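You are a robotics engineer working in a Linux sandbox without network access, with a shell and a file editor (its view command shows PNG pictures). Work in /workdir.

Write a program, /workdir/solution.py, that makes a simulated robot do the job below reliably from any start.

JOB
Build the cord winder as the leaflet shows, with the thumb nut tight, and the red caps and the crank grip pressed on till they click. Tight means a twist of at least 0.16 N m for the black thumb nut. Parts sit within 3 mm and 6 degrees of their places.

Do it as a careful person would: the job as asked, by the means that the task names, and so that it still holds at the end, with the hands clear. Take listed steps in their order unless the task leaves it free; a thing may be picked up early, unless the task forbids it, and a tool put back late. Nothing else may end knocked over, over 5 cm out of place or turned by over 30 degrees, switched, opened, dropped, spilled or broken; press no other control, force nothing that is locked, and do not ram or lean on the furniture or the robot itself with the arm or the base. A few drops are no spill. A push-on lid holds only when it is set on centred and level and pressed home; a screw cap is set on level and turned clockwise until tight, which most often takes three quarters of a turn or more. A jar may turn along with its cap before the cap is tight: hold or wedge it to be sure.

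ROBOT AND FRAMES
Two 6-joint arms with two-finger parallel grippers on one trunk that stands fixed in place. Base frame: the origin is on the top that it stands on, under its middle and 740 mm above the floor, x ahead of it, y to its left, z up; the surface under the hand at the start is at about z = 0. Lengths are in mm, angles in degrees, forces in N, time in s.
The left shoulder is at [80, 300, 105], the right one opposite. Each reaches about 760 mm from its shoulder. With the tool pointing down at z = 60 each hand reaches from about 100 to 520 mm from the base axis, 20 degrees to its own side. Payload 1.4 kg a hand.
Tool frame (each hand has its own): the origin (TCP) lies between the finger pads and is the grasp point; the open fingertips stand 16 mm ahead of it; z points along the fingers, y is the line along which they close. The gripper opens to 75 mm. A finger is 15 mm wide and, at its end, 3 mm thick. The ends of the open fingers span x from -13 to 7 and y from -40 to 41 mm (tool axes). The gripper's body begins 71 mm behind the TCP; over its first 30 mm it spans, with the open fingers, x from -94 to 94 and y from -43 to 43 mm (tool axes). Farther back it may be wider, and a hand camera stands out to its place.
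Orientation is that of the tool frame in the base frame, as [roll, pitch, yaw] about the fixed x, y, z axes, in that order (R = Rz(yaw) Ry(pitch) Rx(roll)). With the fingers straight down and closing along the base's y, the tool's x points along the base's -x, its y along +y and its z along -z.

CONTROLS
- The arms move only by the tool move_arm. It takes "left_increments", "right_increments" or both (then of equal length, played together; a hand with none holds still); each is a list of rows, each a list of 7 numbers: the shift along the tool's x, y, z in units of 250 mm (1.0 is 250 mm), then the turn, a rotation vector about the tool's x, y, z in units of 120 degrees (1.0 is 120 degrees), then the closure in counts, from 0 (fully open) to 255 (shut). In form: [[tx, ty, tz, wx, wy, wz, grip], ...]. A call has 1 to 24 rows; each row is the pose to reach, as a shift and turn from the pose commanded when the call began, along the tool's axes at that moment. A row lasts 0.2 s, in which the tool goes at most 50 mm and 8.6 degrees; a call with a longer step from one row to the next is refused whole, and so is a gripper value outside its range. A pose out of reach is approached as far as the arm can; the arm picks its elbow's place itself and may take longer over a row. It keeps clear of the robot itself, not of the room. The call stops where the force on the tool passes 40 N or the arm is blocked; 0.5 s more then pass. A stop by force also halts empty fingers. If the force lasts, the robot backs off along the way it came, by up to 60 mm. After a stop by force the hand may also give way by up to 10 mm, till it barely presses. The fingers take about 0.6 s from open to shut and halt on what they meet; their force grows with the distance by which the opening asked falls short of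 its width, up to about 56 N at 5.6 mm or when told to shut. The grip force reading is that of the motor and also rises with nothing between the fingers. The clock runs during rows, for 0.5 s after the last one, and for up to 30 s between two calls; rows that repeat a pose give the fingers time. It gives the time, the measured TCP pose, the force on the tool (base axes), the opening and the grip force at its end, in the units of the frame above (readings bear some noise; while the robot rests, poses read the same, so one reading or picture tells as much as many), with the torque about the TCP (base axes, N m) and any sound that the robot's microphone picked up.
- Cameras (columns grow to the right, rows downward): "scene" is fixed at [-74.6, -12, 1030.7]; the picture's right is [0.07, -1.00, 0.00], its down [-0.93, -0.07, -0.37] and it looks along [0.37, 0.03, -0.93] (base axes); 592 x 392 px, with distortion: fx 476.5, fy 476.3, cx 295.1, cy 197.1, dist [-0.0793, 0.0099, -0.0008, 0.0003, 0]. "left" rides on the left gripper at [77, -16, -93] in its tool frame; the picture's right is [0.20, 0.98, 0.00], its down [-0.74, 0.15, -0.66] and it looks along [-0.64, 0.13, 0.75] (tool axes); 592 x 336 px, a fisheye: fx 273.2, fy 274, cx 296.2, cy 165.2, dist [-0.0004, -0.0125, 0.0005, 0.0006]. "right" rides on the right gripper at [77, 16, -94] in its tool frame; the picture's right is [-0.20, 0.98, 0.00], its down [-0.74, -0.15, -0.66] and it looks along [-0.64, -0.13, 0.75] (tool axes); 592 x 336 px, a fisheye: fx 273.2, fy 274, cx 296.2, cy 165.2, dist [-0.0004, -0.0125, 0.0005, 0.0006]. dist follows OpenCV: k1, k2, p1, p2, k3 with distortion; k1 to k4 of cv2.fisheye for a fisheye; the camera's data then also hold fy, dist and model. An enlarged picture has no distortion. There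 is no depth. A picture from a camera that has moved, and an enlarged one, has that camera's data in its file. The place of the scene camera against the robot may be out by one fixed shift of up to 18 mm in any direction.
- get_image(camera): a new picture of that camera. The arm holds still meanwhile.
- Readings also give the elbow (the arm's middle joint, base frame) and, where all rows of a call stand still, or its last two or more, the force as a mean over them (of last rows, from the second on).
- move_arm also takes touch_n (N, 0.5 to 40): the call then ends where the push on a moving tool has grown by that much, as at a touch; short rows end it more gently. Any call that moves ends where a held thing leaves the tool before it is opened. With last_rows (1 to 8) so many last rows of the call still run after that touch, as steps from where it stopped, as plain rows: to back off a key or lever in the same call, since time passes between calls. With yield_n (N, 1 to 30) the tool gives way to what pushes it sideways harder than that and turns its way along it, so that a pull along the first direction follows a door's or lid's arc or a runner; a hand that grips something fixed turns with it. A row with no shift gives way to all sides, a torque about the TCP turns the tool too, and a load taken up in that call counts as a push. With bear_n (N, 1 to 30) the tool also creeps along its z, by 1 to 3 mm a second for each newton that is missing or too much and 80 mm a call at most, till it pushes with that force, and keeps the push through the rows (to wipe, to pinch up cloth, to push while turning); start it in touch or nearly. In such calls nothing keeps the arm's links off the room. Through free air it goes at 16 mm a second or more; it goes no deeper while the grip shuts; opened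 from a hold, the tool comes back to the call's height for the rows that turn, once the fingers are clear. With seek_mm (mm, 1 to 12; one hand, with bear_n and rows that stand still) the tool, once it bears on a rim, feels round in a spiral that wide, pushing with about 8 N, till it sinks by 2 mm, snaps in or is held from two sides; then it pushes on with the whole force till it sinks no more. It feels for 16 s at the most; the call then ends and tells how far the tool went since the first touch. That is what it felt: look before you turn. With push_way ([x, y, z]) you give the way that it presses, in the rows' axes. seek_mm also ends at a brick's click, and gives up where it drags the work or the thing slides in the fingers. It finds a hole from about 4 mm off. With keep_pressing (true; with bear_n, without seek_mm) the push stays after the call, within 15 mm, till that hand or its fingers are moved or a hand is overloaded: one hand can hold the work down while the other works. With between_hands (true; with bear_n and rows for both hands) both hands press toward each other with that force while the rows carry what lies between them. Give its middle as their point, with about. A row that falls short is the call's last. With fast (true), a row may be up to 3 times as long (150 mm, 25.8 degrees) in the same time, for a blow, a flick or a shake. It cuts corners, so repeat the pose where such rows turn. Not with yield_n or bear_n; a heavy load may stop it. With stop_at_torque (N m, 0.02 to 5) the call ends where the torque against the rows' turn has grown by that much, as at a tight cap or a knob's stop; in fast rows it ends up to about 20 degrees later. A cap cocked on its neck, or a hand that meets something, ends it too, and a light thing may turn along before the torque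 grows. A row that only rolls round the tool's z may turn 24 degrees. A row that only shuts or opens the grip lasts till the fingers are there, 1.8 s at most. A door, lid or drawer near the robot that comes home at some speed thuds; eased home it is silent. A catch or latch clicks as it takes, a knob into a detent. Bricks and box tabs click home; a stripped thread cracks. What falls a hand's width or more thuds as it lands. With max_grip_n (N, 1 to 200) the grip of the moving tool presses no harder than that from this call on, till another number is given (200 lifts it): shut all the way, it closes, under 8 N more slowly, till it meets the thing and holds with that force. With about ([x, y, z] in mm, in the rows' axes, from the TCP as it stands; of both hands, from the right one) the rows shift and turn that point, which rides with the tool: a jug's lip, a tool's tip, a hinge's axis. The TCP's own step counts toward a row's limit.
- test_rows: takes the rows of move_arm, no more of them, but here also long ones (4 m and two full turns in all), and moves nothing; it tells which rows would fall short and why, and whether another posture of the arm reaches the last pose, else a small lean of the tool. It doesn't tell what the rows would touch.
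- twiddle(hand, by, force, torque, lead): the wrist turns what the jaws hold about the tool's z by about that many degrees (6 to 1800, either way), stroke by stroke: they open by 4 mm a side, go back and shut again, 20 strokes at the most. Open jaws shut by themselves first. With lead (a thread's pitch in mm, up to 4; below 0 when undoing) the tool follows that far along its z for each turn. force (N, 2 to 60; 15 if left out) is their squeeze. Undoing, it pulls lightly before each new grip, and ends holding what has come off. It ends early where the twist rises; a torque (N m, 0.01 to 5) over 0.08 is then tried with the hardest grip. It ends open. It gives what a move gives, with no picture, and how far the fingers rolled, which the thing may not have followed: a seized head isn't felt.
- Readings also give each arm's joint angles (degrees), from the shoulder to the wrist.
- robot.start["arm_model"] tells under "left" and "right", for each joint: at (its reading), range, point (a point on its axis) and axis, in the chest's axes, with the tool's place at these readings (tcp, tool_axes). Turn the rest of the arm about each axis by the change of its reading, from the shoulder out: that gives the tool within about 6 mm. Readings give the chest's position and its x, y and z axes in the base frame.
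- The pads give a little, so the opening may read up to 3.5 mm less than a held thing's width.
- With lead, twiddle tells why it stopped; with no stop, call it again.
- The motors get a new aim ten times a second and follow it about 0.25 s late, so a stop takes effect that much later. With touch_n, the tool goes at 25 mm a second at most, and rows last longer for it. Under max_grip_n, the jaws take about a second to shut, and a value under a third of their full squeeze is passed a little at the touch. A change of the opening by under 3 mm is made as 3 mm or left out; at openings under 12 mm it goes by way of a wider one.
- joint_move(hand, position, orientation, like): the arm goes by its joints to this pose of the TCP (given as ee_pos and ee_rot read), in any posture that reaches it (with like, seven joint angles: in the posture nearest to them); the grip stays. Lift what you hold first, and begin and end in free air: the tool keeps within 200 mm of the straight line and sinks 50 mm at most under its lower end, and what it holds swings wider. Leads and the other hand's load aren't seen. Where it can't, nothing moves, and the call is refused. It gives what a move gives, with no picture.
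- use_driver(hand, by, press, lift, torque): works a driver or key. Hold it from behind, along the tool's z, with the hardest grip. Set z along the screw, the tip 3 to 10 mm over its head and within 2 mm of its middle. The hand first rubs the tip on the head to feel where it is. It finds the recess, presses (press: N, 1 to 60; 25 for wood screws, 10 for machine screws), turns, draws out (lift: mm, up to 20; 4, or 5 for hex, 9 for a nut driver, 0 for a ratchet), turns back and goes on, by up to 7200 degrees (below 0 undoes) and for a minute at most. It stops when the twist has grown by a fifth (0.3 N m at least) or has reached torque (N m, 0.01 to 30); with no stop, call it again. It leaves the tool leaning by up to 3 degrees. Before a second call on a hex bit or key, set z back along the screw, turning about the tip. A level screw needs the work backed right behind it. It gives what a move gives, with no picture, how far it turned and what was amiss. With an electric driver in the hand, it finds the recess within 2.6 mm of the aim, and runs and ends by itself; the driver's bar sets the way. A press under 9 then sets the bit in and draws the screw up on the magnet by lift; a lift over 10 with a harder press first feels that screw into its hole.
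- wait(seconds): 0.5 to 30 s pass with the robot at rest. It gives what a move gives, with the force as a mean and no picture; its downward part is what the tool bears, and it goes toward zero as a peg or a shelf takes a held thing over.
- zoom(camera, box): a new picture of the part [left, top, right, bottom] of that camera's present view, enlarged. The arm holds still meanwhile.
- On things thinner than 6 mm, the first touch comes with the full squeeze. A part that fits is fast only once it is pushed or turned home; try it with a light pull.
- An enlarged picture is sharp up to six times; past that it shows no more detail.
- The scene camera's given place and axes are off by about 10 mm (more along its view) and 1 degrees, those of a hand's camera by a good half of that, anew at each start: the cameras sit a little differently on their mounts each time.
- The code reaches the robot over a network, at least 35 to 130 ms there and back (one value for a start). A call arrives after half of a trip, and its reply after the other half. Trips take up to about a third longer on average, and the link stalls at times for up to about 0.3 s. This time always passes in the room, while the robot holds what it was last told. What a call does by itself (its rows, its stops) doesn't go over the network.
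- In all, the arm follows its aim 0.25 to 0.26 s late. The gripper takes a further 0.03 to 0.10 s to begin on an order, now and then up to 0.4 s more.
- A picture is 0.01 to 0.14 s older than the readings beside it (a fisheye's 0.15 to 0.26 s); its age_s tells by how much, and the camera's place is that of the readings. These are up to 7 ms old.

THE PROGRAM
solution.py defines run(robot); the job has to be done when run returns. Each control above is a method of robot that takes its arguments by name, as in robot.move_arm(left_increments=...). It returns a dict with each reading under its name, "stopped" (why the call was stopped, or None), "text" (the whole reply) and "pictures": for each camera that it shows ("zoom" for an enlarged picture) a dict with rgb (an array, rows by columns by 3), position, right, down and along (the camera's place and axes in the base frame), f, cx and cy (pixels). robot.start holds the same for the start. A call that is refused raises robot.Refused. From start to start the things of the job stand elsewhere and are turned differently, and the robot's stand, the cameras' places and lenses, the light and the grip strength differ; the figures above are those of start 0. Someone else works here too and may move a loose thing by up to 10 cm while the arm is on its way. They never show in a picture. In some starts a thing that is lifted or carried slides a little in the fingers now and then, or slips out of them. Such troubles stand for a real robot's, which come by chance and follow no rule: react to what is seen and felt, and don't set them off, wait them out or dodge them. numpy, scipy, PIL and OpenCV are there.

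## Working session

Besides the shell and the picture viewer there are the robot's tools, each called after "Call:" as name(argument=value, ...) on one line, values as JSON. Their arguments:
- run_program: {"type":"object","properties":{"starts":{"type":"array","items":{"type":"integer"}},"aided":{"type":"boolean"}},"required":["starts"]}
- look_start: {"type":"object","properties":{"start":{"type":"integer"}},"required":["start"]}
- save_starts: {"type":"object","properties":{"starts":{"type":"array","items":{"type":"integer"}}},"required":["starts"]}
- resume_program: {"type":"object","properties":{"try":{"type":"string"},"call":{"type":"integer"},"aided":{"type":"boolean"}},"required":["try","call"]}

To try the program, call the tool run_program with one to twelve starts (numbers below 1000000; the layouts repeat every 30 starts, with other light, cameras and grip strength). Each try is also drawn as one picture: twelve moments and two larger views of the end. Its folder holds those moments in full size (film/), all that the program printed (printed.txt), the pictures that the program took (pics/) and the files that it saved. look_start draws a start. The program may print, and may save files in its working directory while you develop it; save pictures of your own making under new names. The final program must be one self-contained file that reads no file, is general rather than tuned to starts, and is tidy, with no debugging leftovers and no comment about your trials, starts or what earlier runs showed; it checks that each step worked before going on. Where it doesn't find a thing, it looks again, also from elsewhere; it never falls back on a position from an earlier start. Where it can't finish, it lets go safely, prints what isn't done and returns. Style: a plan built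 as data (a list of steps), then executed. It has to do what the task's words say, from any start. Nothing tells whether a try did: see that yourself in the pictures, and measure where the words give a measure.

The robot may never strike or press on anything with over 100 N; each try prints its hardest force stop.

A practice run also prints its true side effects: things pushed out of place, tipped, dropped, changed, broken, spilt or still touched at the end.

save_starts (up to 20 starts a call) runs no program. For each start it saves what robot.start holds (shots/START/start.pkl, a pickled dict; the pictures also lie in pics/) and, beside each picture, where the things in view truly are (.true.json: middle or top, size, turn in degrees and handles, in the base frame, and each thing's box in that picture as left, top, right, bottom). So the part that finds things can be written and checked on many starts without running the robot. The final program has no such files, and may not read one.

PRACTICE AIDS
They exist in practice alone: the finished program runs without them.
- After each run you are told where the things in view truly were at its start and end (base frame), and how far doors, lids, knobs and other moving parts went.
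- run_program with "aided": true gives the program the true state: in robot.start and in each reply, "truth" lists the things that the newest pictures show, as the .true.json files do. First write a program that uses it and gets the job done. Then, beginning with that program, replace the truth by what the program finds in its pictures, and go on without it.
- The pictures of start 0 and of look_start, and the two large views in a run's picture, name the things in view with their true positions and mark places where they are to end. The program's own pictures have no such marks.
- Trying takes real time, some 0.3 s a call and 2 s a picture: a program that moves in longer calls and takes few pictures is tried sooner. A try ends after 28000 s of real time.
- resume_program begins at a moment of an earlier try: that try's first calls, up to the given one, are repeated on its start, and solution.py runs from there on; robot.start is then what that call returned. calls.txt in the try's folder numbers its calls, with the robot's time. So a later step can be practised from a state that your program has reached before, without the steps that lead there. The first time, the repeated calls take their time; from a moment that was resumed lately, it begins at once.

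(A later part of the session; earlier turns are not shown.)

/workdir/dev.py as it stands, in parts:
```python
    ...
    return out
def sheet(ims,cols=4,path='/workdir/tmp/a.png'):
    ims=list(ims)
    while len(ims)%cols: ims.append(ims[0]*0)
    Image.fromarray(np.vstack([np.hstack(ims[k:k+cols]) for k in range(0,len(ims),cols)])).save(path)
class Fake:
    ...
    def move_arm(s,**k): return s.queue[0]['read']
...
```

```bash
cd /workdir && ls runs/041_start20 runs/041_start20/film; cat runs/041_start20/printed.txt; sed -n 296,350p runs/041_start20/calls.txt | cut -c1-260
```

```text
runs/041_start20:
calls.txt
film
film.png
pics
printed.txt
solution.py

runs/041_start20/film:
00_0s.png
01_26s.png
02_53s.png
03_86s.png
04_110s.png
05_139s.png
06_164s.png
07_210s.png
08_265s.png
09_331s.png
10_411s.png
11_487s.png
blue peg 5: the blue peg has come 9 mm off its seat
blue peg 2: the blue peg isn't where it was
blue peg 2: the blue peg isn't where it was
blue peg 2: no hand can take the blue peg
blue peg 2: no hand can take the blue peg
blue peg 2: no hand can take the blue peg
blue peg 2: no hand can take the blue peg
blue peg 2: no hand can take the blue peg
blue peg 2: no hand can take the blue peg
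blue peg 2: no hand can take the blue peg
blue peg 2: no hand can take the blue peg
Not done: blue peg 2, blue peg 6, yellow disc, upper white ring, thumb nut on the shaft, thumb nut tight, green crank grip, crank to the front
296 390.6 s move_arm
297 390.7 s zoom
298 393.1 s move_arm
299 393.2 s zoom
300 395.5 s move_arm
301 395.6 s zoom
302 398.0 s move_arm
303 398.1 s zoom
304 400.4 s move_arm
305 400.5 s zoom
306 403.2 s move_arm
307 404.2 s move_arm
308 405.2 s move_arm
309 406.5 s move_arm
310 408.3 s move_arm
311 408.4 s zoom
312 410.8 s move_arm
313 410.9 s zoom
314 414.4 s move_arm
315 416.4 s move_arm
316 416.5 s zoom
317 418.2 s move_arm
318 418.3 s zoom
319 419.6 s move_arm
320 420.9 s move_arm
321 422.5 s move_arm
322 422.6 s zoom
323 426.7 s move_arm
324 426.9 s zoom
325 428.9 s move_arm
326 429.0 s zoom
327 431.1 s move_arm
328 431.1 s zoom
329 433.2 s move_arm
330 433.3 s zoom
331 435.3 s move_arm
332 435.4 s zoom
333 437.8 s move_arm
334 438.9 s move_arm
335 439.9 s move_arm
336 440.9 s move_arm
337 442.7 s move_arm
338 442.8 s zoom
339 445.0 s move_arm
340 445.1 s zoom
341 446.0 s zoom
342 448.2 s move_arm
343 448.3 s zoom
344 451.4 s move_arm
345 451.5 s zoom
346 455.8 s move_arm
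347 459.1 s move_arm
348 460.4 s move_arm
349 460.5 s zoom
350 462.8 s move_arm
```

```bash
cd /workdir && ls runs/041_start20/pics | grep png | tr '\n' ' '; echo; ls runs/041_start21/pics | grep png | tr '\n' ' '; echo; cat runs/041_start21/printed.txt; cat ms.py; cat harness.py; cat build.sh
```

```text
000_left.png 000_right.png 000_scene.png 003_zoom.png 005_zoom.png 009_zoom.png 011_zoom.png 015_zoom.png 017_zoom.png 019_zoom.png 022_zoom.png 024_zoom.png 026_zoom.png 029_zoom.png 031_zoom.png 033_zoom.png 036_zoom.png 038_zoom.png 043_zoom.png 045_zoom.png 047_zoom.png 050_zoom.png 052_zoom.png 054_zoom.png 057_zoom.png 059_zoom.png 061_zoom.png 064_zoom.png 066_zoom.png 071_zoom.png 073_zoom.png 079_zoom.png 082_zoom.png 084_zoom.png 086_zoom.png 089_zoom.png 091_zoom.png 098_zoom.png 102_zoom.png 104_zoom.png 109_zoom.png 112_zoom.png 114_zoom.png 116_zoom.png 124_zoom.png 127_zoom.png 129_zoom.png 135_zoom.png 138_zoom.png 140_zoom.png 150_zoom.png 154_zoom.png 156_zoom.png 160_zoom.png 163_zoom.png 165_zoom.png 167_zoom.png 169_zoom.png 171_zoom.png 180_zoom.png 185_zoom.png 187_zoom.png 192_zoom.png 194_zoom.png 196_zoom.png 198_zoom.png 200_zoom.png 204_zoom.png 212_zoom.png 216_zoom.png 218_zoom.png 223_zoom.png 226_zoom.png 228_zoom.png 230_zoom.png 233_zoom.png 240_zoom.png 243_zoom.png 245_zoom.png 250_zoom.png 252_zoom.png 254_zoom.png 256_zoom.png 258_zoom.png 266_zoom.png 269_zoom.png 271_zoom.png 277_zoom.png 279_zoom.png 281_zoom.png 283_zoom.png 291_zoom.png 293_zoom.png 296_zoom.png 298_zoom.png 305_zoom.png 307_zoom.png 309_zoom.png 311_zoom.png 317_zoom.png 320_zoom.png 323_zoom.png 325_zoom.png 329_zoom.png 332_zoom.png 335_zoom.png 337_zoom.png 339_zoom.png 341_zoom.png 343_zoom.png 349_zoom.png 352_zoom.png 355_zoom.png 357_zoom.png 361_zoom.png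 363_zoom.png 365_zoom.png 367_zoom.png 370_zoom.png 372_zoom.png 378_zoom.png 380_zoom.png 381_zoom.png 383_zoom.png 385_zoom.png 390_zoom.png 393_zoom.png 397_zoom.png 399_zoom.png 402_zoom.png 
000_left.png 000_right.png 000_scene.png 003_zoom.png 005_zoom.png 009_zoom.png 011_zoom.png 015_zoom.png 017_zoom.png 019_zoom.png 022_zoom.png 024_zoom.png 026_zoom.png 029_zoom.png 031_zoom.png 033_zoom.png 036_zoom.png 038_zoom.png 043_zoom.png 045_zoom.png 047_zoom.png 050_zoom.png 052_zoom.png 054_zoom.png 057_zoom.png 059_zoom.png 061_zoom.png 064_zoom.png 066_zoom.png 071_zoom.png 073_zoom.png 079_zoom.png 082_zoom.png 084_zoom.png 086_zoom.png 094_zoom.png 097_zoom.png 100_zoom.png 104_zoom.png 107_zoom.png 109_zoom.png 111_zoom.png 113_zoom.png 116_zoom.png 118_zoom.png 125_zoom.png 129_zoom.png 131_zoom.png 136_zoom.png 138_zoom.png 140_zoom.png 142_zoom.png 152_zoom.png 155_zoom.png 157_zoom.png 163_zoom.png 165_zoom.png 168_zoom.png 178_zoom.png 183_zoom.png 185_zoom.png 191_zoom.png 194_zoom.png 196_zoom.png 199_zoom.png 206_zoom.png 210_zoom.png 212_zoom.png 217_zoom.png 219_zoom.png 221_zoom.png 223_zoom.png 227_zoom.png 235_zoom.png 239_zoom.png 241_zoom.png 245_zoom.png 248_zoom.png 250_zoom.png 252_zoom.png 254_zoom.png 260_zoom.png 264_zoom.png 266_zoom.png 272_zoom.png 274_zoom.png 277_zoom.png 284_zoom.png 286_zoom.png 290_zoom.png 292_zoom.png 298_zoom.png 300_zoom.png 302_zoom.png 309_zoom.png 311_zoom.png 314_zoom.png 316_zoom.png 321_zoom.png 324_zoom.png 326_zoom.png 328_zoom.png 335_zoom.png 337_zoom.png 340_zoom.png 342_zoom.png 346_zoom.png 348_zoom.png 351_zoom.png 353_zoom.png 359_zoom.png 361_zoom.png 364_zoom.png 366_zoom.png 371_zoom.png 374_zoom.png 376_zoom.png 378_zoom.png 380_zoom.png 382_zoom.png 389_zoom.png 391_zoom.png 392_zoom.png 394_zoom.png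 396_zoom.png 399_zoom.png 403_zoom.png 
blue peg 6: the blue peg isn't on its post
blue peg 5: no hand can take the blue peg
blue peg 5: no hand can take the blue peg
blue peg 5: no hand can take the blue peg
blue peg 5: no hand can take the blue peg
blue peg 5: no hand can take the blue peg
blue peg 5: no hand can take the blue peg
blue peg 5: no hand can take the blue peg
blue peg 5: no hand can take the blue peg
blue peg 5: no hand can take the blue peg
blue peg 5: no hand can take the blue peg
Not done: blue peg 5, yellow disc, upper white ring, thumb nut on the shaft, thumb nut tight, green crank grip, crank to the front
# ms.py size cols run:call[,call..] ...: chosen pictures of several runs with the last fits drawn in
exec(open('/workdir/dev.py').read())
size,cols=int(sys.argv[1]),int(sys.argv[2]); ims=[]
for spec in sys.argv[3:]:
    run,calls=spec.split(':'); R=records(run); d=glob.glob(f'/workdir/runs/{run}*')[0]; F={}
    n0=int(open(d+'/out.txt').readline()[1:].split()[0]) if open(d+'/out.txt').readline().count('state') and not os.path.exists(d+'/state_00.pkl') else 0
    with open(d+'/fits.pkl','rb') as f:
        while True:
            try: n,px,m=pickle.load(f); F.setdefault(n,[]).append((px,m))
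            except EOFError: break
    for n in map(int,calls.split(',')):
        im=list(decode(R[n-n0][2])['pictures'].values())[0]['rgb'].copy()
        if not os.environ.get('RAW'):
          for px,m in F.get(n,[])[-int(os.environ.get('K',3)):]:
            for u,k in zip(px,m): cv2.circle(im,tuple(np.round(u*16).astype(int)),16,(255,0,255) if k else (0,255,255),-1,cv2.LINE_AA,4)
        im=cv2.resize(im[::-1,::-1],(size,size),interpolation=cv2.INTER_AREA); cv2.putText(im,f'{run}:{n}',(4,16),0,.5,(255,255,0),1,cv2.LINE_AA); ims.append(im)
sheet(ims,min(cols,len(ims)))

# ---- dev harness
import pickle as _pk, time as _tm, traceback as _tb, sys as _sys, os as _os, base64 as _b64
np.set_printoptions(precision=2, suppress=True, linewidth=200)
_ALL = KINDS + [p for k in KINDS for p in k.postures[1:]]
class _Rec:
    def __init__(s, robot):
        s._r = robot; s.start = robot.start; s.Refused = robot.Refused; s.calls = []; s.truth = None; s.t = 0
        s.f = open('rec.pkl', 'wb'); _pk.dump(('start', {}, robot.start), s.f); s.n = 0; s.k = 0
    def __getattr__(s, name):
        def call(**kw):
            r = getattr(s._r, name)(**kw); s.n += 1; s.k = 0; s.t = r.get('t', s.t)
            q = dict(r)
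            if q.get('pictures'):
                q['pictures'] = {k: {**p, 'rgb': cv2.imencode('.jpg', p['rgb'], [cv2.IMWRITE_JPEG_QUALITY, 97, cv2.IMWRITE_JPEG_SAMPLING_FACTOR, 0x111111])[1].tobytes()} for k, p in q['pictures'].items()}
            _pk.dump((name, kw, q), s.f); s.f.flush()
            if r.get('truth'): s.truth = r['truth']
            return r
        return call
_out = open('out.txt', 'w'); REC = None; _fits = open('fits.pkl', 'wb')
def dbg(*a):
    print('[%d %.0f]' % (REC.n, REC.t) if REC else '', *a, file=_out, flush=True)
_fit = Fit.__init__; _OL = []; _ol = Outline.__init__
def _ol2(self, *a, **k):
    _ol(self, *a, **k); _OL[:] = _OL[-3:] + [self]
Outline.__init__ = _ol2
def _fit2(self, shots, *a, **k):
    _fit(self, shots, *a, **k); self.outlines = _OL[-len(shots):]
    v = shots[0][0]
    _pk.dump((getattr(v, 'n', -1), self.outlines[0].pixels.astype(np.float32), self.matched[:len(self.outlines[0].pixels)]), _fits); _fits.flush()
Fit.__init__ = _fit2
_view = View.__init__
def _view2(self, *a, **k):
    _view(self, *a, **k); self.n = REC.n
View.__init__ = _view2
def _save(arms, table, index):
    A = [{k: v for k, v in a.__dict__.items() if k in ('aim', 'rest', 'bias', 'grip', 'mount', 'grey', 'calibration', 'reply')} for a in arms]
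    for d, a in zip(A, arms):
        d['lens'] = {**a.lens, 'rgb': a.lens['rgb'].shape}; d['reply'] = {k: v for k, v in a.reply.items() if k not in ('pictures', 'truth', 'arm_model')}
    S = dict(n=REC.n, index=index, arms=A, leaflet=table.leaflet.pose if table.leaflet else None, parts=[(_ALL.index(p.kind), p.pose, [PLAN.index(t) for t in p.steps]) for p in table.parts], hints=table.hints)
    _pk.dump(S, open('state_%02d.pkl' % index, 'wb'))
    if index >= _STOP: raise _Stop()
    return 'state %d saved at call %d' % (index, REC.n)
def _load(robot, S):
    arms = []; table = Table()
    for name, d in zip(SIDES, S['arms']):
        robot.start = {**d['reply'], 'pictures': {name: {**d['lens'], 'rgb': np.full(d['lens']['rgb'], 128, np.uint8)}}}
        a = Arm(robot, name); a.__dict__.update({k: v for k, v in d.items() if k != 'lens'}); a.set_mount(a.mount); a.set_calibration(a.calibration); arms.append(a)
    table.plate = Body(PLATE, np.eye(4)); table.leaflet = Body(LEAFLET, S['leaflet']) if S['leaflet'] is not None else None
    for k, pose, fitted in S['parts']:
        p = Part(_ALL[k], pose); p.steps = [PLAN[t] for t in fitted or []]; table.parts.append(p)
    return arms, table
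_events = open('events.pkl', 'wb')
def _event(what, arm, table, view, **more):
    _pk.dump(dict(what=what, n=view.n, arm=arm.name, stand=arm.stand, calibration=arm.calibration, mount=arm.mount, grey=arm.grey, camera=view.camera,
                  load=arm.load and (_ALL.index(arm.load.kind), arm.load.pose, arm.load.merit), leaflet=table.leaflet.pose if table.leaflet else None,
                  parts=[(_ALL.index(p.kind), p.pose, [PLAN.index(t) for t in p.steps]) for p in table.parts], **more), _events); _events.flush()
_held, _fixture = sight_held, sight_fixture
def sight_held(arm, table, view, *a):
    _event('held', arm, table, view); return _held(arm, table, view, *a)
def sight_fixture(arm, table, step, view, reach, *a):
    _event('fixture', arm, table, view, step=PLAN.index(step), reach=reach); return _fixture(arm, table, step, view, reach, *a)
def _step(move, centre):
    s = step_of(move, centre); return '%s %s' % (s[:3], np.degrees(s[3:]))
class _Stop(BaseException): pass
_run = run; _ST = []
def run(robot):
    global REC
    REC = _Rec(robot); t = _tm.time()
    try:
        if _STATE:
            S = _pk.loads(_b64.b64decode(_STATE)); REC.n = S['n']; arms, table = _load(REC, S)
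            if 'experiment' in globals(): experiment(arms, table)
            else: execute(arms, table, (Trouble, robot.Refused, ValueError)); stand_clear(arms, table, Trouble)
        else: _run(REC)
    except _Stop: pass
    except Exception:
        dbg(_tb.format_exc()); print(_tb.format_exc()[-300:])
    dbg('real time', _tm.time() - t)

def lean(pose):
    """The angle between the pose's z axis and the vertical."""
    return math.degrees(math.acos(np.clip(pose[2, 2], -1, 1)))


#!/bin/bash
# [STOP=n] [FROM=runs/x/state_NN.pkl] build.sh [extra files...]: library + extras + harness
cd /workdir && cat src/*.py "$@" harness.py > solution.py
echo "_STOP = ${STOP:-99}" >> solution.py
if [ -n "$FROM" ]; then echo "_STATE = '$(base64 -w0 $FROM)'" >> solution.py; python3 -c "import pickle;print('resume at call',pickle.load(open('$FROM','rb'))['n'])"; else echo "_STATE = None" >> solution.py; fi
python3 -m py_compile solution.py
```

```bash
cd /workdir && cat > fp.py <<'EOF'
# fp.py size cols run call,call,...: pictures of a final-build run by call number
import sys,glob,cv2,numpy as np
size,cols,run=int(sys.argv[1]),int(sys.argv[2]),sys.argv[3]
d=glob.glob(f'/workdir/runs/{run}*')[0]
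calls=[int(l.split()[0]) for l in open(d+'/calls.txt') if l.split() and l.split()[-1]=='zoom']
pics=sorted(glob.glob(d+'/pics/*_zoom.png'))
print(len(calls),len(pics))
M=dict(zip(calls,pics)); ims=[]
for n in map(int,sys.argv[4].split(',')):
    im=cv2.imread(M[n])[::-1,::-1]; im=cv2.resize(im,(size,size),interpolation=cv2.INTER_AREA); cv2.putText(im,f'{n}',(4,16),0,.5,(0,255,255),1,cv2.LINE_AA); ims.append(im)
while len(ims)%cols: ims.append(np.zeros_like(ims[0]))
cv2.imwrite('/workdir/tmp/a.png',np.vstack([np.hstack(ims[i:i+cols]) for i in range(0,len(ims),cols)]))
EOF
python3 fp.py 400 4 041_start20 305,311,313,324,326,332,338,340; head -5 runs/041_start20/calls.txt; sed -n 350,380p runs/041_start20/calls.txt
```

```text
127 127
1 1.6 s move_arm
2 2.6 s move_arm
3 2.7 s zoom
4 4.0 s move_arm
5 4.1 s zoom
350 462.8 s move_arm
351 464.0 s move_arm
352 464.1 s zoom
353 467.1 s test_rows
354 469.4 s move_arm
355 470.6 s move_arm
356 470.7 s zoom
357 473.5 s move_arm
358 473.6 s zoom
359 476.7 s move_arm
360 477.9 s move_arm
361 478.1 s zoom
362 486.6 s move_arm
```

View /workdir/tmp/a.png

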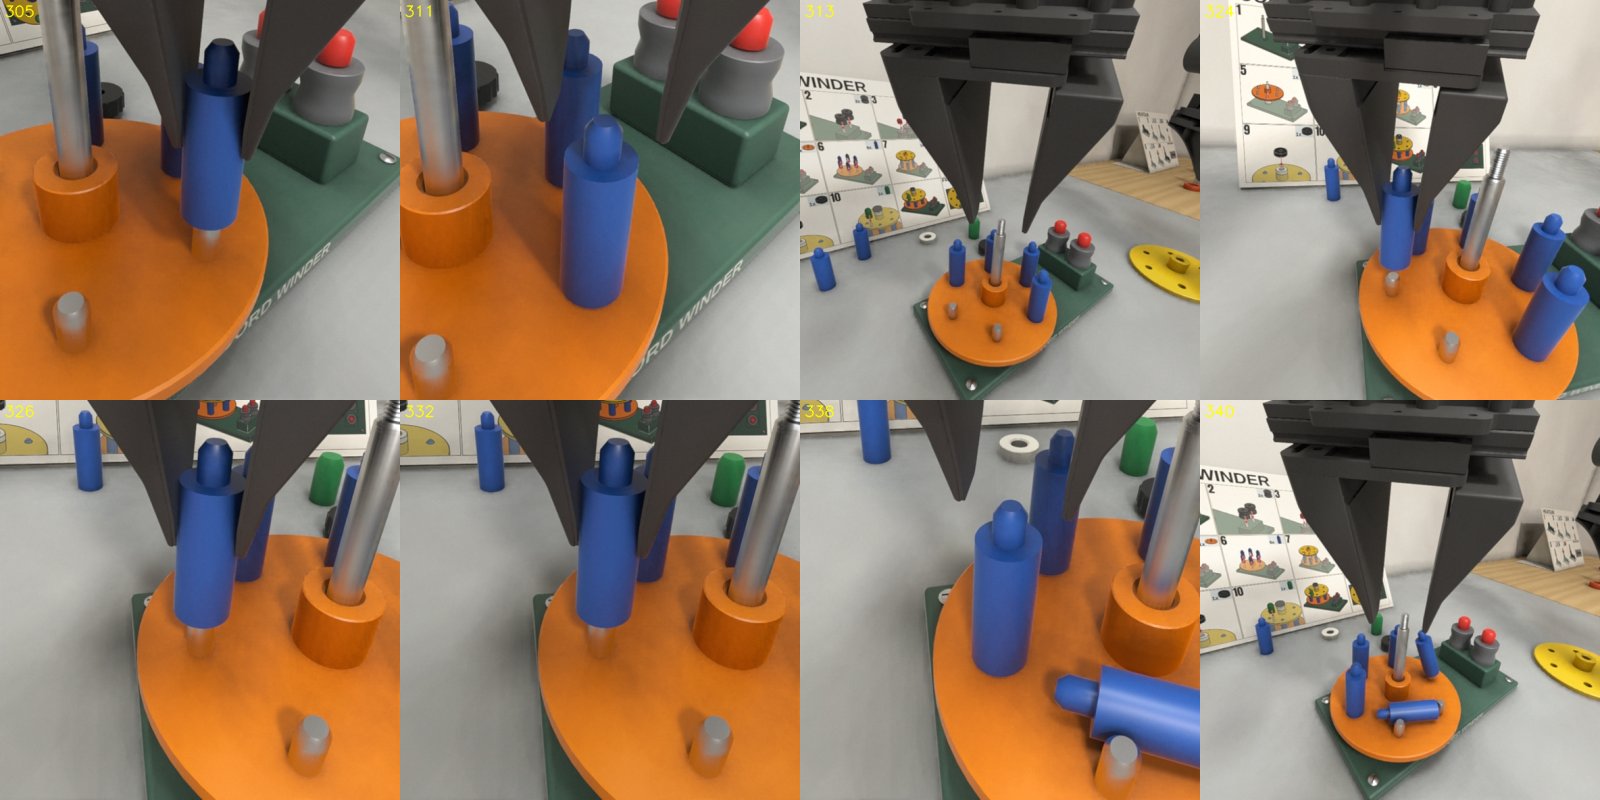

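```bash
cd /workdir && cp solution.py old/final_v8_check.py && cat > solution.py <<'EOF'
def run(robot):
    s = robot.start
    print({k: v for k, v in s.items() if k not in ("pictures", "truth", "arm_model", "text")})
    for cam in ("left", "scene"):
        T = robot.get_image(camera=cam)["truth"]
        T = T["things"] if isinstance(T, dict) else T
        for t in T:
            if "peg" in t["name"] or "orange" in t["name"] or "ring" in t["name"]:
                print(cam, t["name"], t["centre"], t.get("tilt"), t.get("yaw"))
EOF
```

```text
(no output)
```

Call:
resume_program(try="041_start20", call=334, aided=true)

```text
start 20: the program ran to its end; ended at 439 s after 2 calls; force stops 0; side effects: wind peg5 is still touched; picture: runs/042_start20/film.png
truly, at the start (base frame, mm): orange disc middle [254.0, 189.0, 16.0], turned -111.0 degrees; yellow disc middle [228.0, -338.0, 14.0], turned -65.0 degrees; white ring middle [540.0, -10.0, 5.0], turned -98.0 degrees; white ring middle [447.0, 22.0, 5.0], turned -85.0 degrees; blue peg middle [404.0, 295.0, 31.0], turned -83.0 degrees; blue peg middle [387.0, 193.0, 31.0], turned -93.0 degrees; blue peg middle [435.0, 125.0, 31.0], turned -91.0 degrees; blue peg middle [461.0, 191.0, 31.0], turned -124.0 degrees; blue peg middle [546.0, 94.0, 31.0], turned -88.0 degrees; blue peg middle [502.0, 148.0, 31.0], turned -115.0 degrees; grey roller middle [538.0, -195.0, 15.0], turned -72.0 degrees; grey roller middle [458.0, -274.0, 15.0], turned -59.0 degrees; black thumb nut middle [451.0, -85.0, 9.0], turned -68.0 degrees; green crank grip middle [507.0, -91.0, 20.0], turned -114.0 degrees; red cap middle [508.0, -134.0, 8.0], turned -114.0 degrees; red cap middle [401.0, -400.0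, 8.0], turned -110.0 degrees
truly, at the end (base frame, mm): orange disc middle [333.0, -5.0, 46.0], turned -155.0 degrees; yellow disc middle [228.0, -338.0, 14.0], turned -65.0 degrees; white ring middle [540.0, -10.0, 5.0], turned -98.0 degrees; blue peg middle [376.0, -34.0, 69.0], turned -95.0 degrees; blue peg middle [335.0, -49.0, 78.0], turned -134.0 degrees; blue peg middle [380.0, 17.0, 69.0], turned -136.0 degrees; blue peg middle [299.0, 8.0, 48.0], turned 153.0 degrees; blue peg middle [546.0, 94.0, 31.0], turned -88.0 degrees; blue peg middle [337.0, 47.0, 71.0], turned -121.0 degrees; grey roller middle [312.0, -145.0, 61.0], turned -72.0 degrees; grey roller middle [354.0, -145.0, 61.0], turned -35.0 degrees; black thumb nut middle [451.0, -85.0, 9.0], turned -68.0 degrees; green crank grip middle [507.0, -91.0, 20.0], turned -114.0 degrees; red cap middle [312.0, -145.0, 85.0], turned -155.0 degrees; red cap middle [354.0, -145.0, 85.0], turned -68.0 degrees; leaflet middle [678.0, 21.0, 133.0], turned -89.0 degrees
{'stopped': None, 't': 438.9, 'left_ee_pos': [335.4, 42.4, 86.6], 'left_ee_rot': [179.9, 21.2, 154.8], 'left_force': [2.0, -2.3, 1.3], 'left_torque': [0.02, 0.0, 0.02], 'left_width': 18.7, 'left_grip_force': 50.1, 'left_joint angles': [44.1, 13.9, 0.0, 97.6, 48.4, 96.8, 17.7], 'left_elbow': [120.0, 241.9, 361.0], 'right_ee_pos': [248.0, -391.0, 172.5], 'right_ee_rot': [-178.4, 7.4, 153.2], 'right_force': [0.1, 0.1, -2.0], 'right_torque': [-0.03, -0.04, -0.05], 'right_width': 25.9, 'right_grip_force': 0.1, 'right_joint angles': [-24.8, -9.9, 0.0, 101.9, 80.6, 91.8, 2.0], 'right_elbow': [37.0, -289.1, 364.8], "left joints allow a turn about the tool's z of": [140.0, -100.0], 'chest position': [0.2, 0.0, 104.9], 'chest axes': [[1.0, 0.0, 0.0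], [0.0, 1.0, 0.0], [0.0, 0.0, 1.0]]}
left orange disc [333.0, -5.0, 46.0] 0 -155.0
left white ring [540.0, -10.0, 5.0] 0 -98.0
left white ring [333.0, -5.0, 25.0] 0 -106.0
left blue peg [375.0, -34.0, 69.0] 1 -95.0
left blue peg [335.0, -49.0, 78.0] 20 -134.0
left blue peg [380.0, 17.0, 69.0] 1 -136.0
left blue peg [301.0, 6.0, 48.0] 90 154.0
left blue peg [546.0, 94.0, 31.0] 0 -88.0
left blue peg [337.0, 47.0, 71.0] 0 -121.0
scene orange disc [333.0, -5.0, 46.0] 0 -155.0
scene white ring [540.0, -10.0, 5.0] 0 -98.0
scene white ring [333.0, -5.0, 25.0] 0 -106.0
scene blue peg [375.0, -35.0, 69.0] 1 -95.0
scene blue peg [335.0, -49.0, 78.0] 20 -134.0
scene blue peg [379.0, 17.0, 69.0] 0 -136.0
scene blue peg [298.0, 8.0, 48.0] 90 153.0
scene blue peg [546.0, 94.0, 31.0] 0 -88.0
scene blue peg [337.0, 47.0, 71.0] 0 -121.0
```

Call:
resume_program(try="041_start20", call=333, aided=true)

```text
start 20: the program ran to its end; ended at 438 s after 2 calls; force stops 0; side effects: wind peg5 is still touched; picture: runs/043_start20/film.png
truly, at the start (base frame, mm): orange disc middle [254.0, 189.0, 16.0], turned -111.0 degrees; yellow disc middle [228.0, -338.0, 14.0], turned -65.0 degrees; white ring middle [540.0, -10.0, 5.0], turned -98.0 degrees; white ring middle [447.0, 22.0, 5.0], turned -85.0 degrees; blue peg middle [404.0, 295.0, 31.0], turned -83.0 degrees; blue peg middle [387.0, 193.0, 31.0], turned -93.0 degrees; blue peg middle [435.0, 125.0, 31.0], turned -91.0 degrees; blue peg middle [461.0, 191.0, 31.0], turned -124.0 degrees; blue peg middle [546.0, 94.0, 31.0], turned -88.0 degrees; blue peg middle [502.0, 148.0, 31.0], turned -115.0 degrees; grey roller middle [538.0, -195.0, 15.0], turned -72.0 degrees; grey roller middle [458.0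, -274.0, 15.0], turned -59.0 degrees; black thumb nut middle [451.0, -85.0, 9.0], turned -68.0 degrees; green crank grip middle [507.0, -91.0, 20.0], turned -114.0 degrees; red cap middle [508.0, -134.0, 8.0], turned -114.0 degrees; red cap middle [401.0, -400.0, 8.0], turned -110.0 degrees
truly, at the end (base frame, mm): orange disc middle [333.0, -4.0, 46.0], turned -154.0 degrees; yellow disc middle [228.0, -338.0, 14.0], turned -65.0 degrees; white ring middle [540.0, -10.0, 5.0], turned -98.0 degrees; blue peg middle [376.0, -33.0, 69.0], turned -93.0 degrees; blue peg middle [330.0, -56.0, 69.0], turned -140.0 degrees; blue peg middle [379.0, 19.0, 69.0], turned -140.0 degrees; blue peg middle [286.0, -27.0, 69.0], turned -165.0 degrees; blue peg middle [546.0, 94.0, 31.0], turned -88.0 degrees; blue peg middle [337.0, 47.0, 79.0], turned -120.0 degrees; grey roller middle [312.0, -145.0, 61.0], turned -72.0 degrees; grey roller middle [354.0, -145.0, 61.0], turned -35.0 degrees; black thumb nut middle [451.0, -85.0, 9.0], turned -68.0 degrees; green crank grip middle [507.0, -91.0, 20.0], turned -114.0 degrees; red cap middle [312.0, -145.0, 85.0], turned -155.0 degrees; red cap middle [354.0, -145.0, 85.0], turned -68.0 degrees; leaflet middle [678.0, 21.0, 133.0], turned -89.0 degrees
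{'stopped': None, 't': 437.8, 'left_ee_pos': [335.4, 42.4, 94.7], 'left_ee_rot': [179.6, 20.1, 155.7], 'left_force': [-1.1, 0.9, 1.5], 'left_torque': [0.02, 0.0, -0.02], 'left_width': 18.7, 'left_grip_force': 50.1, 'left_joint angles': [44.0, 14.8, 0.0, 94.5, 51.9, 97.0, 18.6], 'left_elbow': [123.0, 238.9, 360.0], 'right_ee_pos': [248.0, -391.0, 172.5], 'right_ee_rot': [-178.4, 7.4, 153.3], 'right_force': [0.1, 0.1, -2.0], 'right_torque': [-0.03, -0.04, -0.05], 'right_width': 25.9, 'right_grip_force': 0.1, 'right_joint angles': [-24.8, -9.9, 0.0, 101.9, 80.6, 91.8, 2.0], 'right_elbow': [37.0, -289.1, 364.8], "left joints allow a turn about the tool's z of": [140.0, -100.0], 'chest position': [0.2, 0.0, 104.9], 'chest axes': [[1.0, 0.0, 0.0], [0.0, 1.0, 0.0], [0.0, 0.0, 1.0]]}
left orange disc [333.0, -4.0, 46.0] 0 -154.0
left white ring [540.0, -10.0, 5.0] 0 -98.0
left white ring [333.0, -5.0, 25.0] 0 -99.0
left blue peg [376.0, -33.0, 69.0] 0 -93.0
left blue peg [330.0, -56.0, 69.0] 0 -140.0
left blue peg [379.0, 19.0, 69.0] 0 -140.0
left blue peg [286.0, -27.0, 69.0] 0 -165.0
left blue peg [546.0, 94.0, 31.0] 0 -88.0
left blue peg [337.0, 47.0, 79.0] 2 -120.0
scene orange disc [333.0, -4.0, 46.0] 0 -154.0
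scene white ring [540.0, -10.0, 5.0] 0 -98.0
scene white ring [333.0, -5.0, 25.0] 0 -99.0
scene blue peg [376.0, -33.0, 69.0] 0 -93.0
scene blue peg [330.0, -56.0, 69.0] 0 -140.0
scene blue peg [379.0, 19.0, 69.0] 0 -140.0
scene blue peg [286.0, -27.0, 69.0] 0 -165.0
scene blue peg [546.0, 94.0, 31.0] 0 -88.0
scene blue peg [337.0, 47.0, 79.0] 2 -120.0
```

Call:
resume_program(try="041_start21", call=343, aided=true)

```text
start 21: the program ran to its end; ended at 446 s after 2 calls; force stops 0; side effects: wind peg5 is still touched; picture: runs/044_start21/film.png
truly, at the start (base frame, mm): orange disc middle [314.0, 194.0, 16.0], turned -117.0 degrees; yellow disc middle [315.0, -316.0, 14.0], turned -79.0 degrees; white ring middle [445.0, 32.0, 5.0], turned -112.0 degrees; white ring middle [503.0, -81.0, 5.0], turned -84.0 degrees; blue peg middle [321.0, 323.0, 31.0], turned -89.0 degrees; blue peg middle [463.0, 208.0, 31.0], turned -89.0 degrees; blue peg middle [450.0, 165.0, 31.0], turned -78.0 degrees; blue peg middle [488.0, 278.0, 31.0], turned -97.0 degrees; blue peg middle [452.0, 121.0, 31.0], turned -57.0 degrees; blue peg middle [504.0, 64.0, 31.0], turned -79.0 degrees; grey roller middle [444.0, -240.0, 15.0], turned -106.0 degrees; grey roller middle [462.0, -334.0, 15.0], turned -116.0 degrees; black thumb nut middle [443.0, -74.0, 9.0], turned -121.0 degrees; green crank grip middle [466.0, -143.0, 20.0], turned -99.0 degrees; red cap middle [502.0, -253.0, 8.0], turned -97.0 degrees; red cap middle [514.0, -311.0, 8.0], turned -80.0 degrees
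truly, at the end (base frame, mm): orange disc middle [333.0, -5.0, 46.0], turned -147.0 degrees; yellow disc middle [334.0, -391.0, 14.0], turned -78.0 degrees; white ring middle [503.0, -81.0, 5.0], turned -84.0 degrees; blue peg middle [379.0, -29.0, 69.0], turned -77.0 degrees; blue peg middle [370.0, 25.0, 78.0], turned -153.0 degrees; blue peg middle [335.0, -57.0, 69.0], turned -118.0 degrees; blue peg middle [289.0, -33.0, 69.0], turned -143.0 degrees; blue peg middle [321.0, 46.0, 78.0], turned -50.0 degrees; blue peg middle [287.0, 19.0, 76.0], turned -142.0 degrees; grey roller middle [354.0, -145.0, 61.0], turned -87.0 degrees; grey roller middle [312.0, -145.0, 61.0], turned -100.0 degrees; black thumb nut middle [443.0, -74.0, 9.0], turned -121.0 degrees; green crank grip middle [466.0, -143.0, 20.0], turned -99.0 degrees; red cap middle [354.0, -145.0, 85.0], turned -76.0 degrees; red cap middle [312.0, -145.0, 85.0], turned -46.0 degrees; leaflet middle [652.0, 4.0, 133.0], turned -86.0 degrees
{'stopped': None, 't': 445.5, 'left_ee_pos': [287.6, 12.4, 86.1], 'left_ee_rot': [-179.3, 19.7, 87.6], 'left_force': [-0.3, 0.3, 0.9], 'left_torque': [-0.01, -0.04, 0.0], 'left_width': 18.5, 'left_grip_force': 54.9, 'left_joint angles': [49.9, 15.1, 0.0, 95.7, 55.0, 76.3, -41.0], 'left_elbow': [116.9, 231.9, 360.0], 'right_ee_pos': [249.1, -392.0, 171.4], 'right_ee_rot': [-178.3, 7.7, 154.2], 'right_force': [-0.1, 1.5, -1.5], 'right_torque': [-0.06, -0.02, -0.02], 'right_width': 25.7, 'right_grip_force': 0.0, 'right_joint angles': [-24.7, -9.9, 0.0, 102.2, 80.1, 91.8, 1.0], 'right_elbow': [37.1, -289.2, 365.1], "left joints allow a turn about the tool's z of": [70.0, -170.0], 'chest position': [0.1, -0.1, 104.9], 'chest axes': [[1.0, 0.0, 0.0], [0.0, 1.0, 0.0], [0.0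, 0.0, 1.0]]}
left orange disc [333.0, -5.0, 46.0] 0 -147.0
left white ring [333.0, -5.0, 25.0] 0 -120.0
left white ring [503.0, -81.0, 5.0] 0 -84.0
left blue peg [379.0, -29.0, 69.0] 0 -77.0
left blue peg [370.0, 25.0, 78.0] 14 -153.0
left blue peg [335.0, -57.0, 69.0] 0 -118.0
left blue peg [289.0, -33.0, 69.0] 0 -143.0
left blue peg [321.0, 46.0, 78.0] 20 -50.0
left blue peg [287.0, 19.0, 76.0] 1 -142.0
scene orange disc [333.0, -5.0, 46.0] 0 -147.0
scene white ring [333.0, -5.0, 25.0] 0 -120.0
scene white ring [503.0, -81.0, 5.0] 0 -84.0
scene blue peg [379.0, -29.0, 69.0] 0 -77.0
scene blue peg [370.0, 25.0, 78.0] 14 -153.0
scene blue peg [335.0, -57.0, 69.0] 0 -118.0
scene blue peg [289.0, -33.0, 69.0] 0 -143.0
scene blue peg [321.0, 46.0, 78.0] 20 -50.0
scene blue peg [287.0, 19.0, 76.0] 1 -142.0
```

```bash
cd /workdir && python3 fp.py 400 4 041_start21 322,334,336,342,348,350,351,353
```

```text
124 124
```

View /workdir/tmp/a.png

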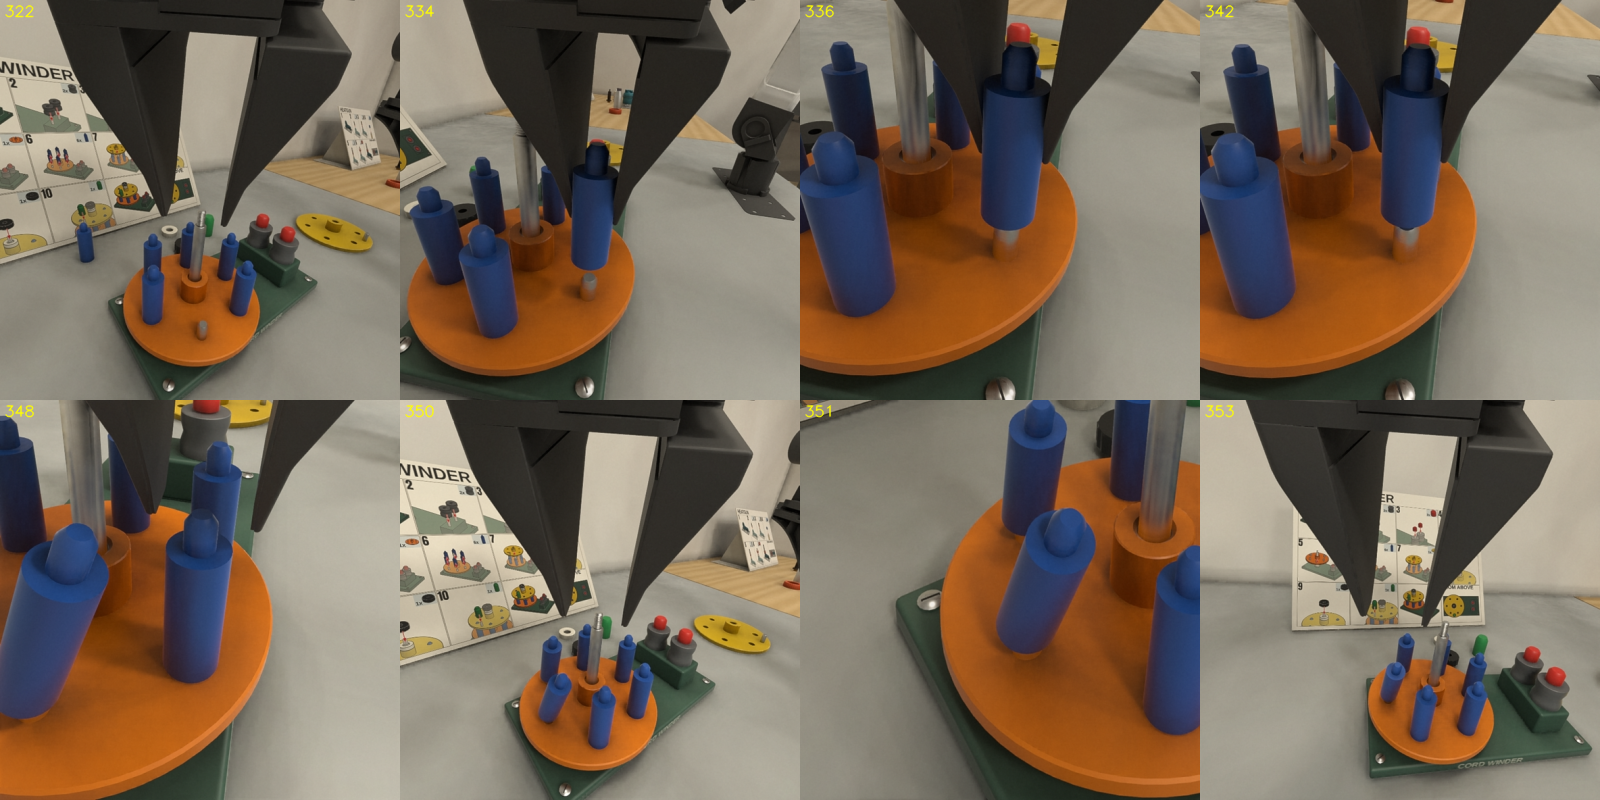

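```bash
cd /workdir && cat > y1.py <<'EOF'
import numpy as np, time
from scipy.spatial.transform import Rotation
def run(robot):
    R = Rotation.from_euler("xyz", robot.start["left_ee_rot"], degrees=True).as_matrix()
    out = open("out.txt", "w")
    def show(r):
        T = r["truth"]; T = T["things"] if isinstance(T, dict) else T
        return [(t["name"][:6], *t["centre"], t.get("tilt"), t.get("yaw")) for t in T if ("peg" in t["name"] or "orange" in t["name"] or "ring" in t["name"]) and t["centre"][0] < 400]
    def go(*ds):
        return robot.move_arm(left_increments=[[*(R.T @ np.array(d, float) / 250).tolist(), 0, 0, 0, 255] for d in ds])
    print(robot.get_image(camera="scene")["truth"], file=out)
    for k in range(60):
        for way in (-1, 1):
            t = time.time()
            L = 8 if k == 0 and way < 0 else 12
            r = go(*[(0, 0, way * L * s) for s in (1/3, 2/3, 1, 1)])
            t1 = time.time()
            if k < 2: print("move truth", show(r) if r.get("truth") else None, file=out)
            print(k, way, r["left_ee_pos"], r["left_ee_rot"], r["left_force"], show(robot.get_image(camera="scene")), "%.1f %.1f" % (t1 - t, time.time() - t1), file=out, flush=True)
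EOF
cp y1.py solution.py
```

```text
(no output)
```

Call:
resume_program(try="041_start20", call=333, aided=true)

```text
start 20: the program ran to its end; ended at 621 s after 241 calls; force stops 0; side effects: wind peg5 is still touched; picture: runs/045_start20/film.png
truly, at the start (base frame, mm): orange disc middle [254.0, 189.0, 16.0], turned -111.0 degrees; yellow disc middle [228.0, -338.0, 14.0], turned -65.0 degrees; white ring middle [540.0, -10.0, 5.0], turned -98.0 degrees; white ring middle [447.0, 22.0, 5.0], turned -85.0 degrees; blue peg middle [404.0, 295.0, 31.0], turned -83.0 degrees; blue peg middle [387.0, 193.0, 31.0], turned -93.0 degrees; blue peg middle [435.0, 125.0, 31.0], turned -91.0 degrees; blue peg middle [461.0, 191.0, 31.0], turned -124.0 degrees; blue peg middle [546.0, 94.0, 31.0], turned -88.0 degrees; blue peg middle [502.0, 148.0, 31.0], turned -115.0 degrees; grey roller middle [538.0, -195.0, 15.0], turned -72.0 degrees; grey roller middle [458.0, -274.0, 15.0], turned -59.0 degrees; black thumb nut middle [451.0, -85.0, 9.0], turned -68.0 degrees; green crank grip middle [507.0, -91.0, 20.0], turned -114.0 degrees; red cap middle [508.0, -134.0, 8.0], turned -114.0 degrees; red cap middle [401.0, -400.0, 8.0], turned -110.0 degrees
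truly, at the end (base frame, mm): orange disc middle [333.0, -4.0, 46.0], turned -151.0 degrees; yellow disc middle [228.0, -338.0, 14.0], turned -65.0 degrees; white ring middle [540.0, -10.0, 5.0], turned -98.0 degrees; blue peg middle [377.0, -31.0, 69.0], turned -91.0 degrees; blue peg middle [332.0, -56.0, 69.0], turned -138.0 degrees; blue peg middle [379.0, 21.0, 69.0], turned -137.0 degrees; blue peg middle [287.0, -29.0, 69.0], turned -163.0 degrees; blue peg middle [546.0, 94.0, 31.0], turned -88.0 degrees; blue peg middle [335.0, 47.0, 76.0], turned -120.0 degrees; grey roller middle [312.0, -145.0, 61.0], turned -72.0 degrees; grey roller middle [354.0, -145.0, 61.0], turned -35.0 degrees; black thumb nut middle [451.0, -85.0, 9.0], turned -68.0 degrees; green crank grip middle [507.0, -91.0, 20.0], turned -114.0 degrees; red cap middle [312.0, -145.0, 85.0], turned -155.0 degrees; red cap middle [354.0, -145.0, 85.0], turned -68.0 degrees; leaflet middle [678.0, 21.0, 133.0], turned -89.0 degrees
```

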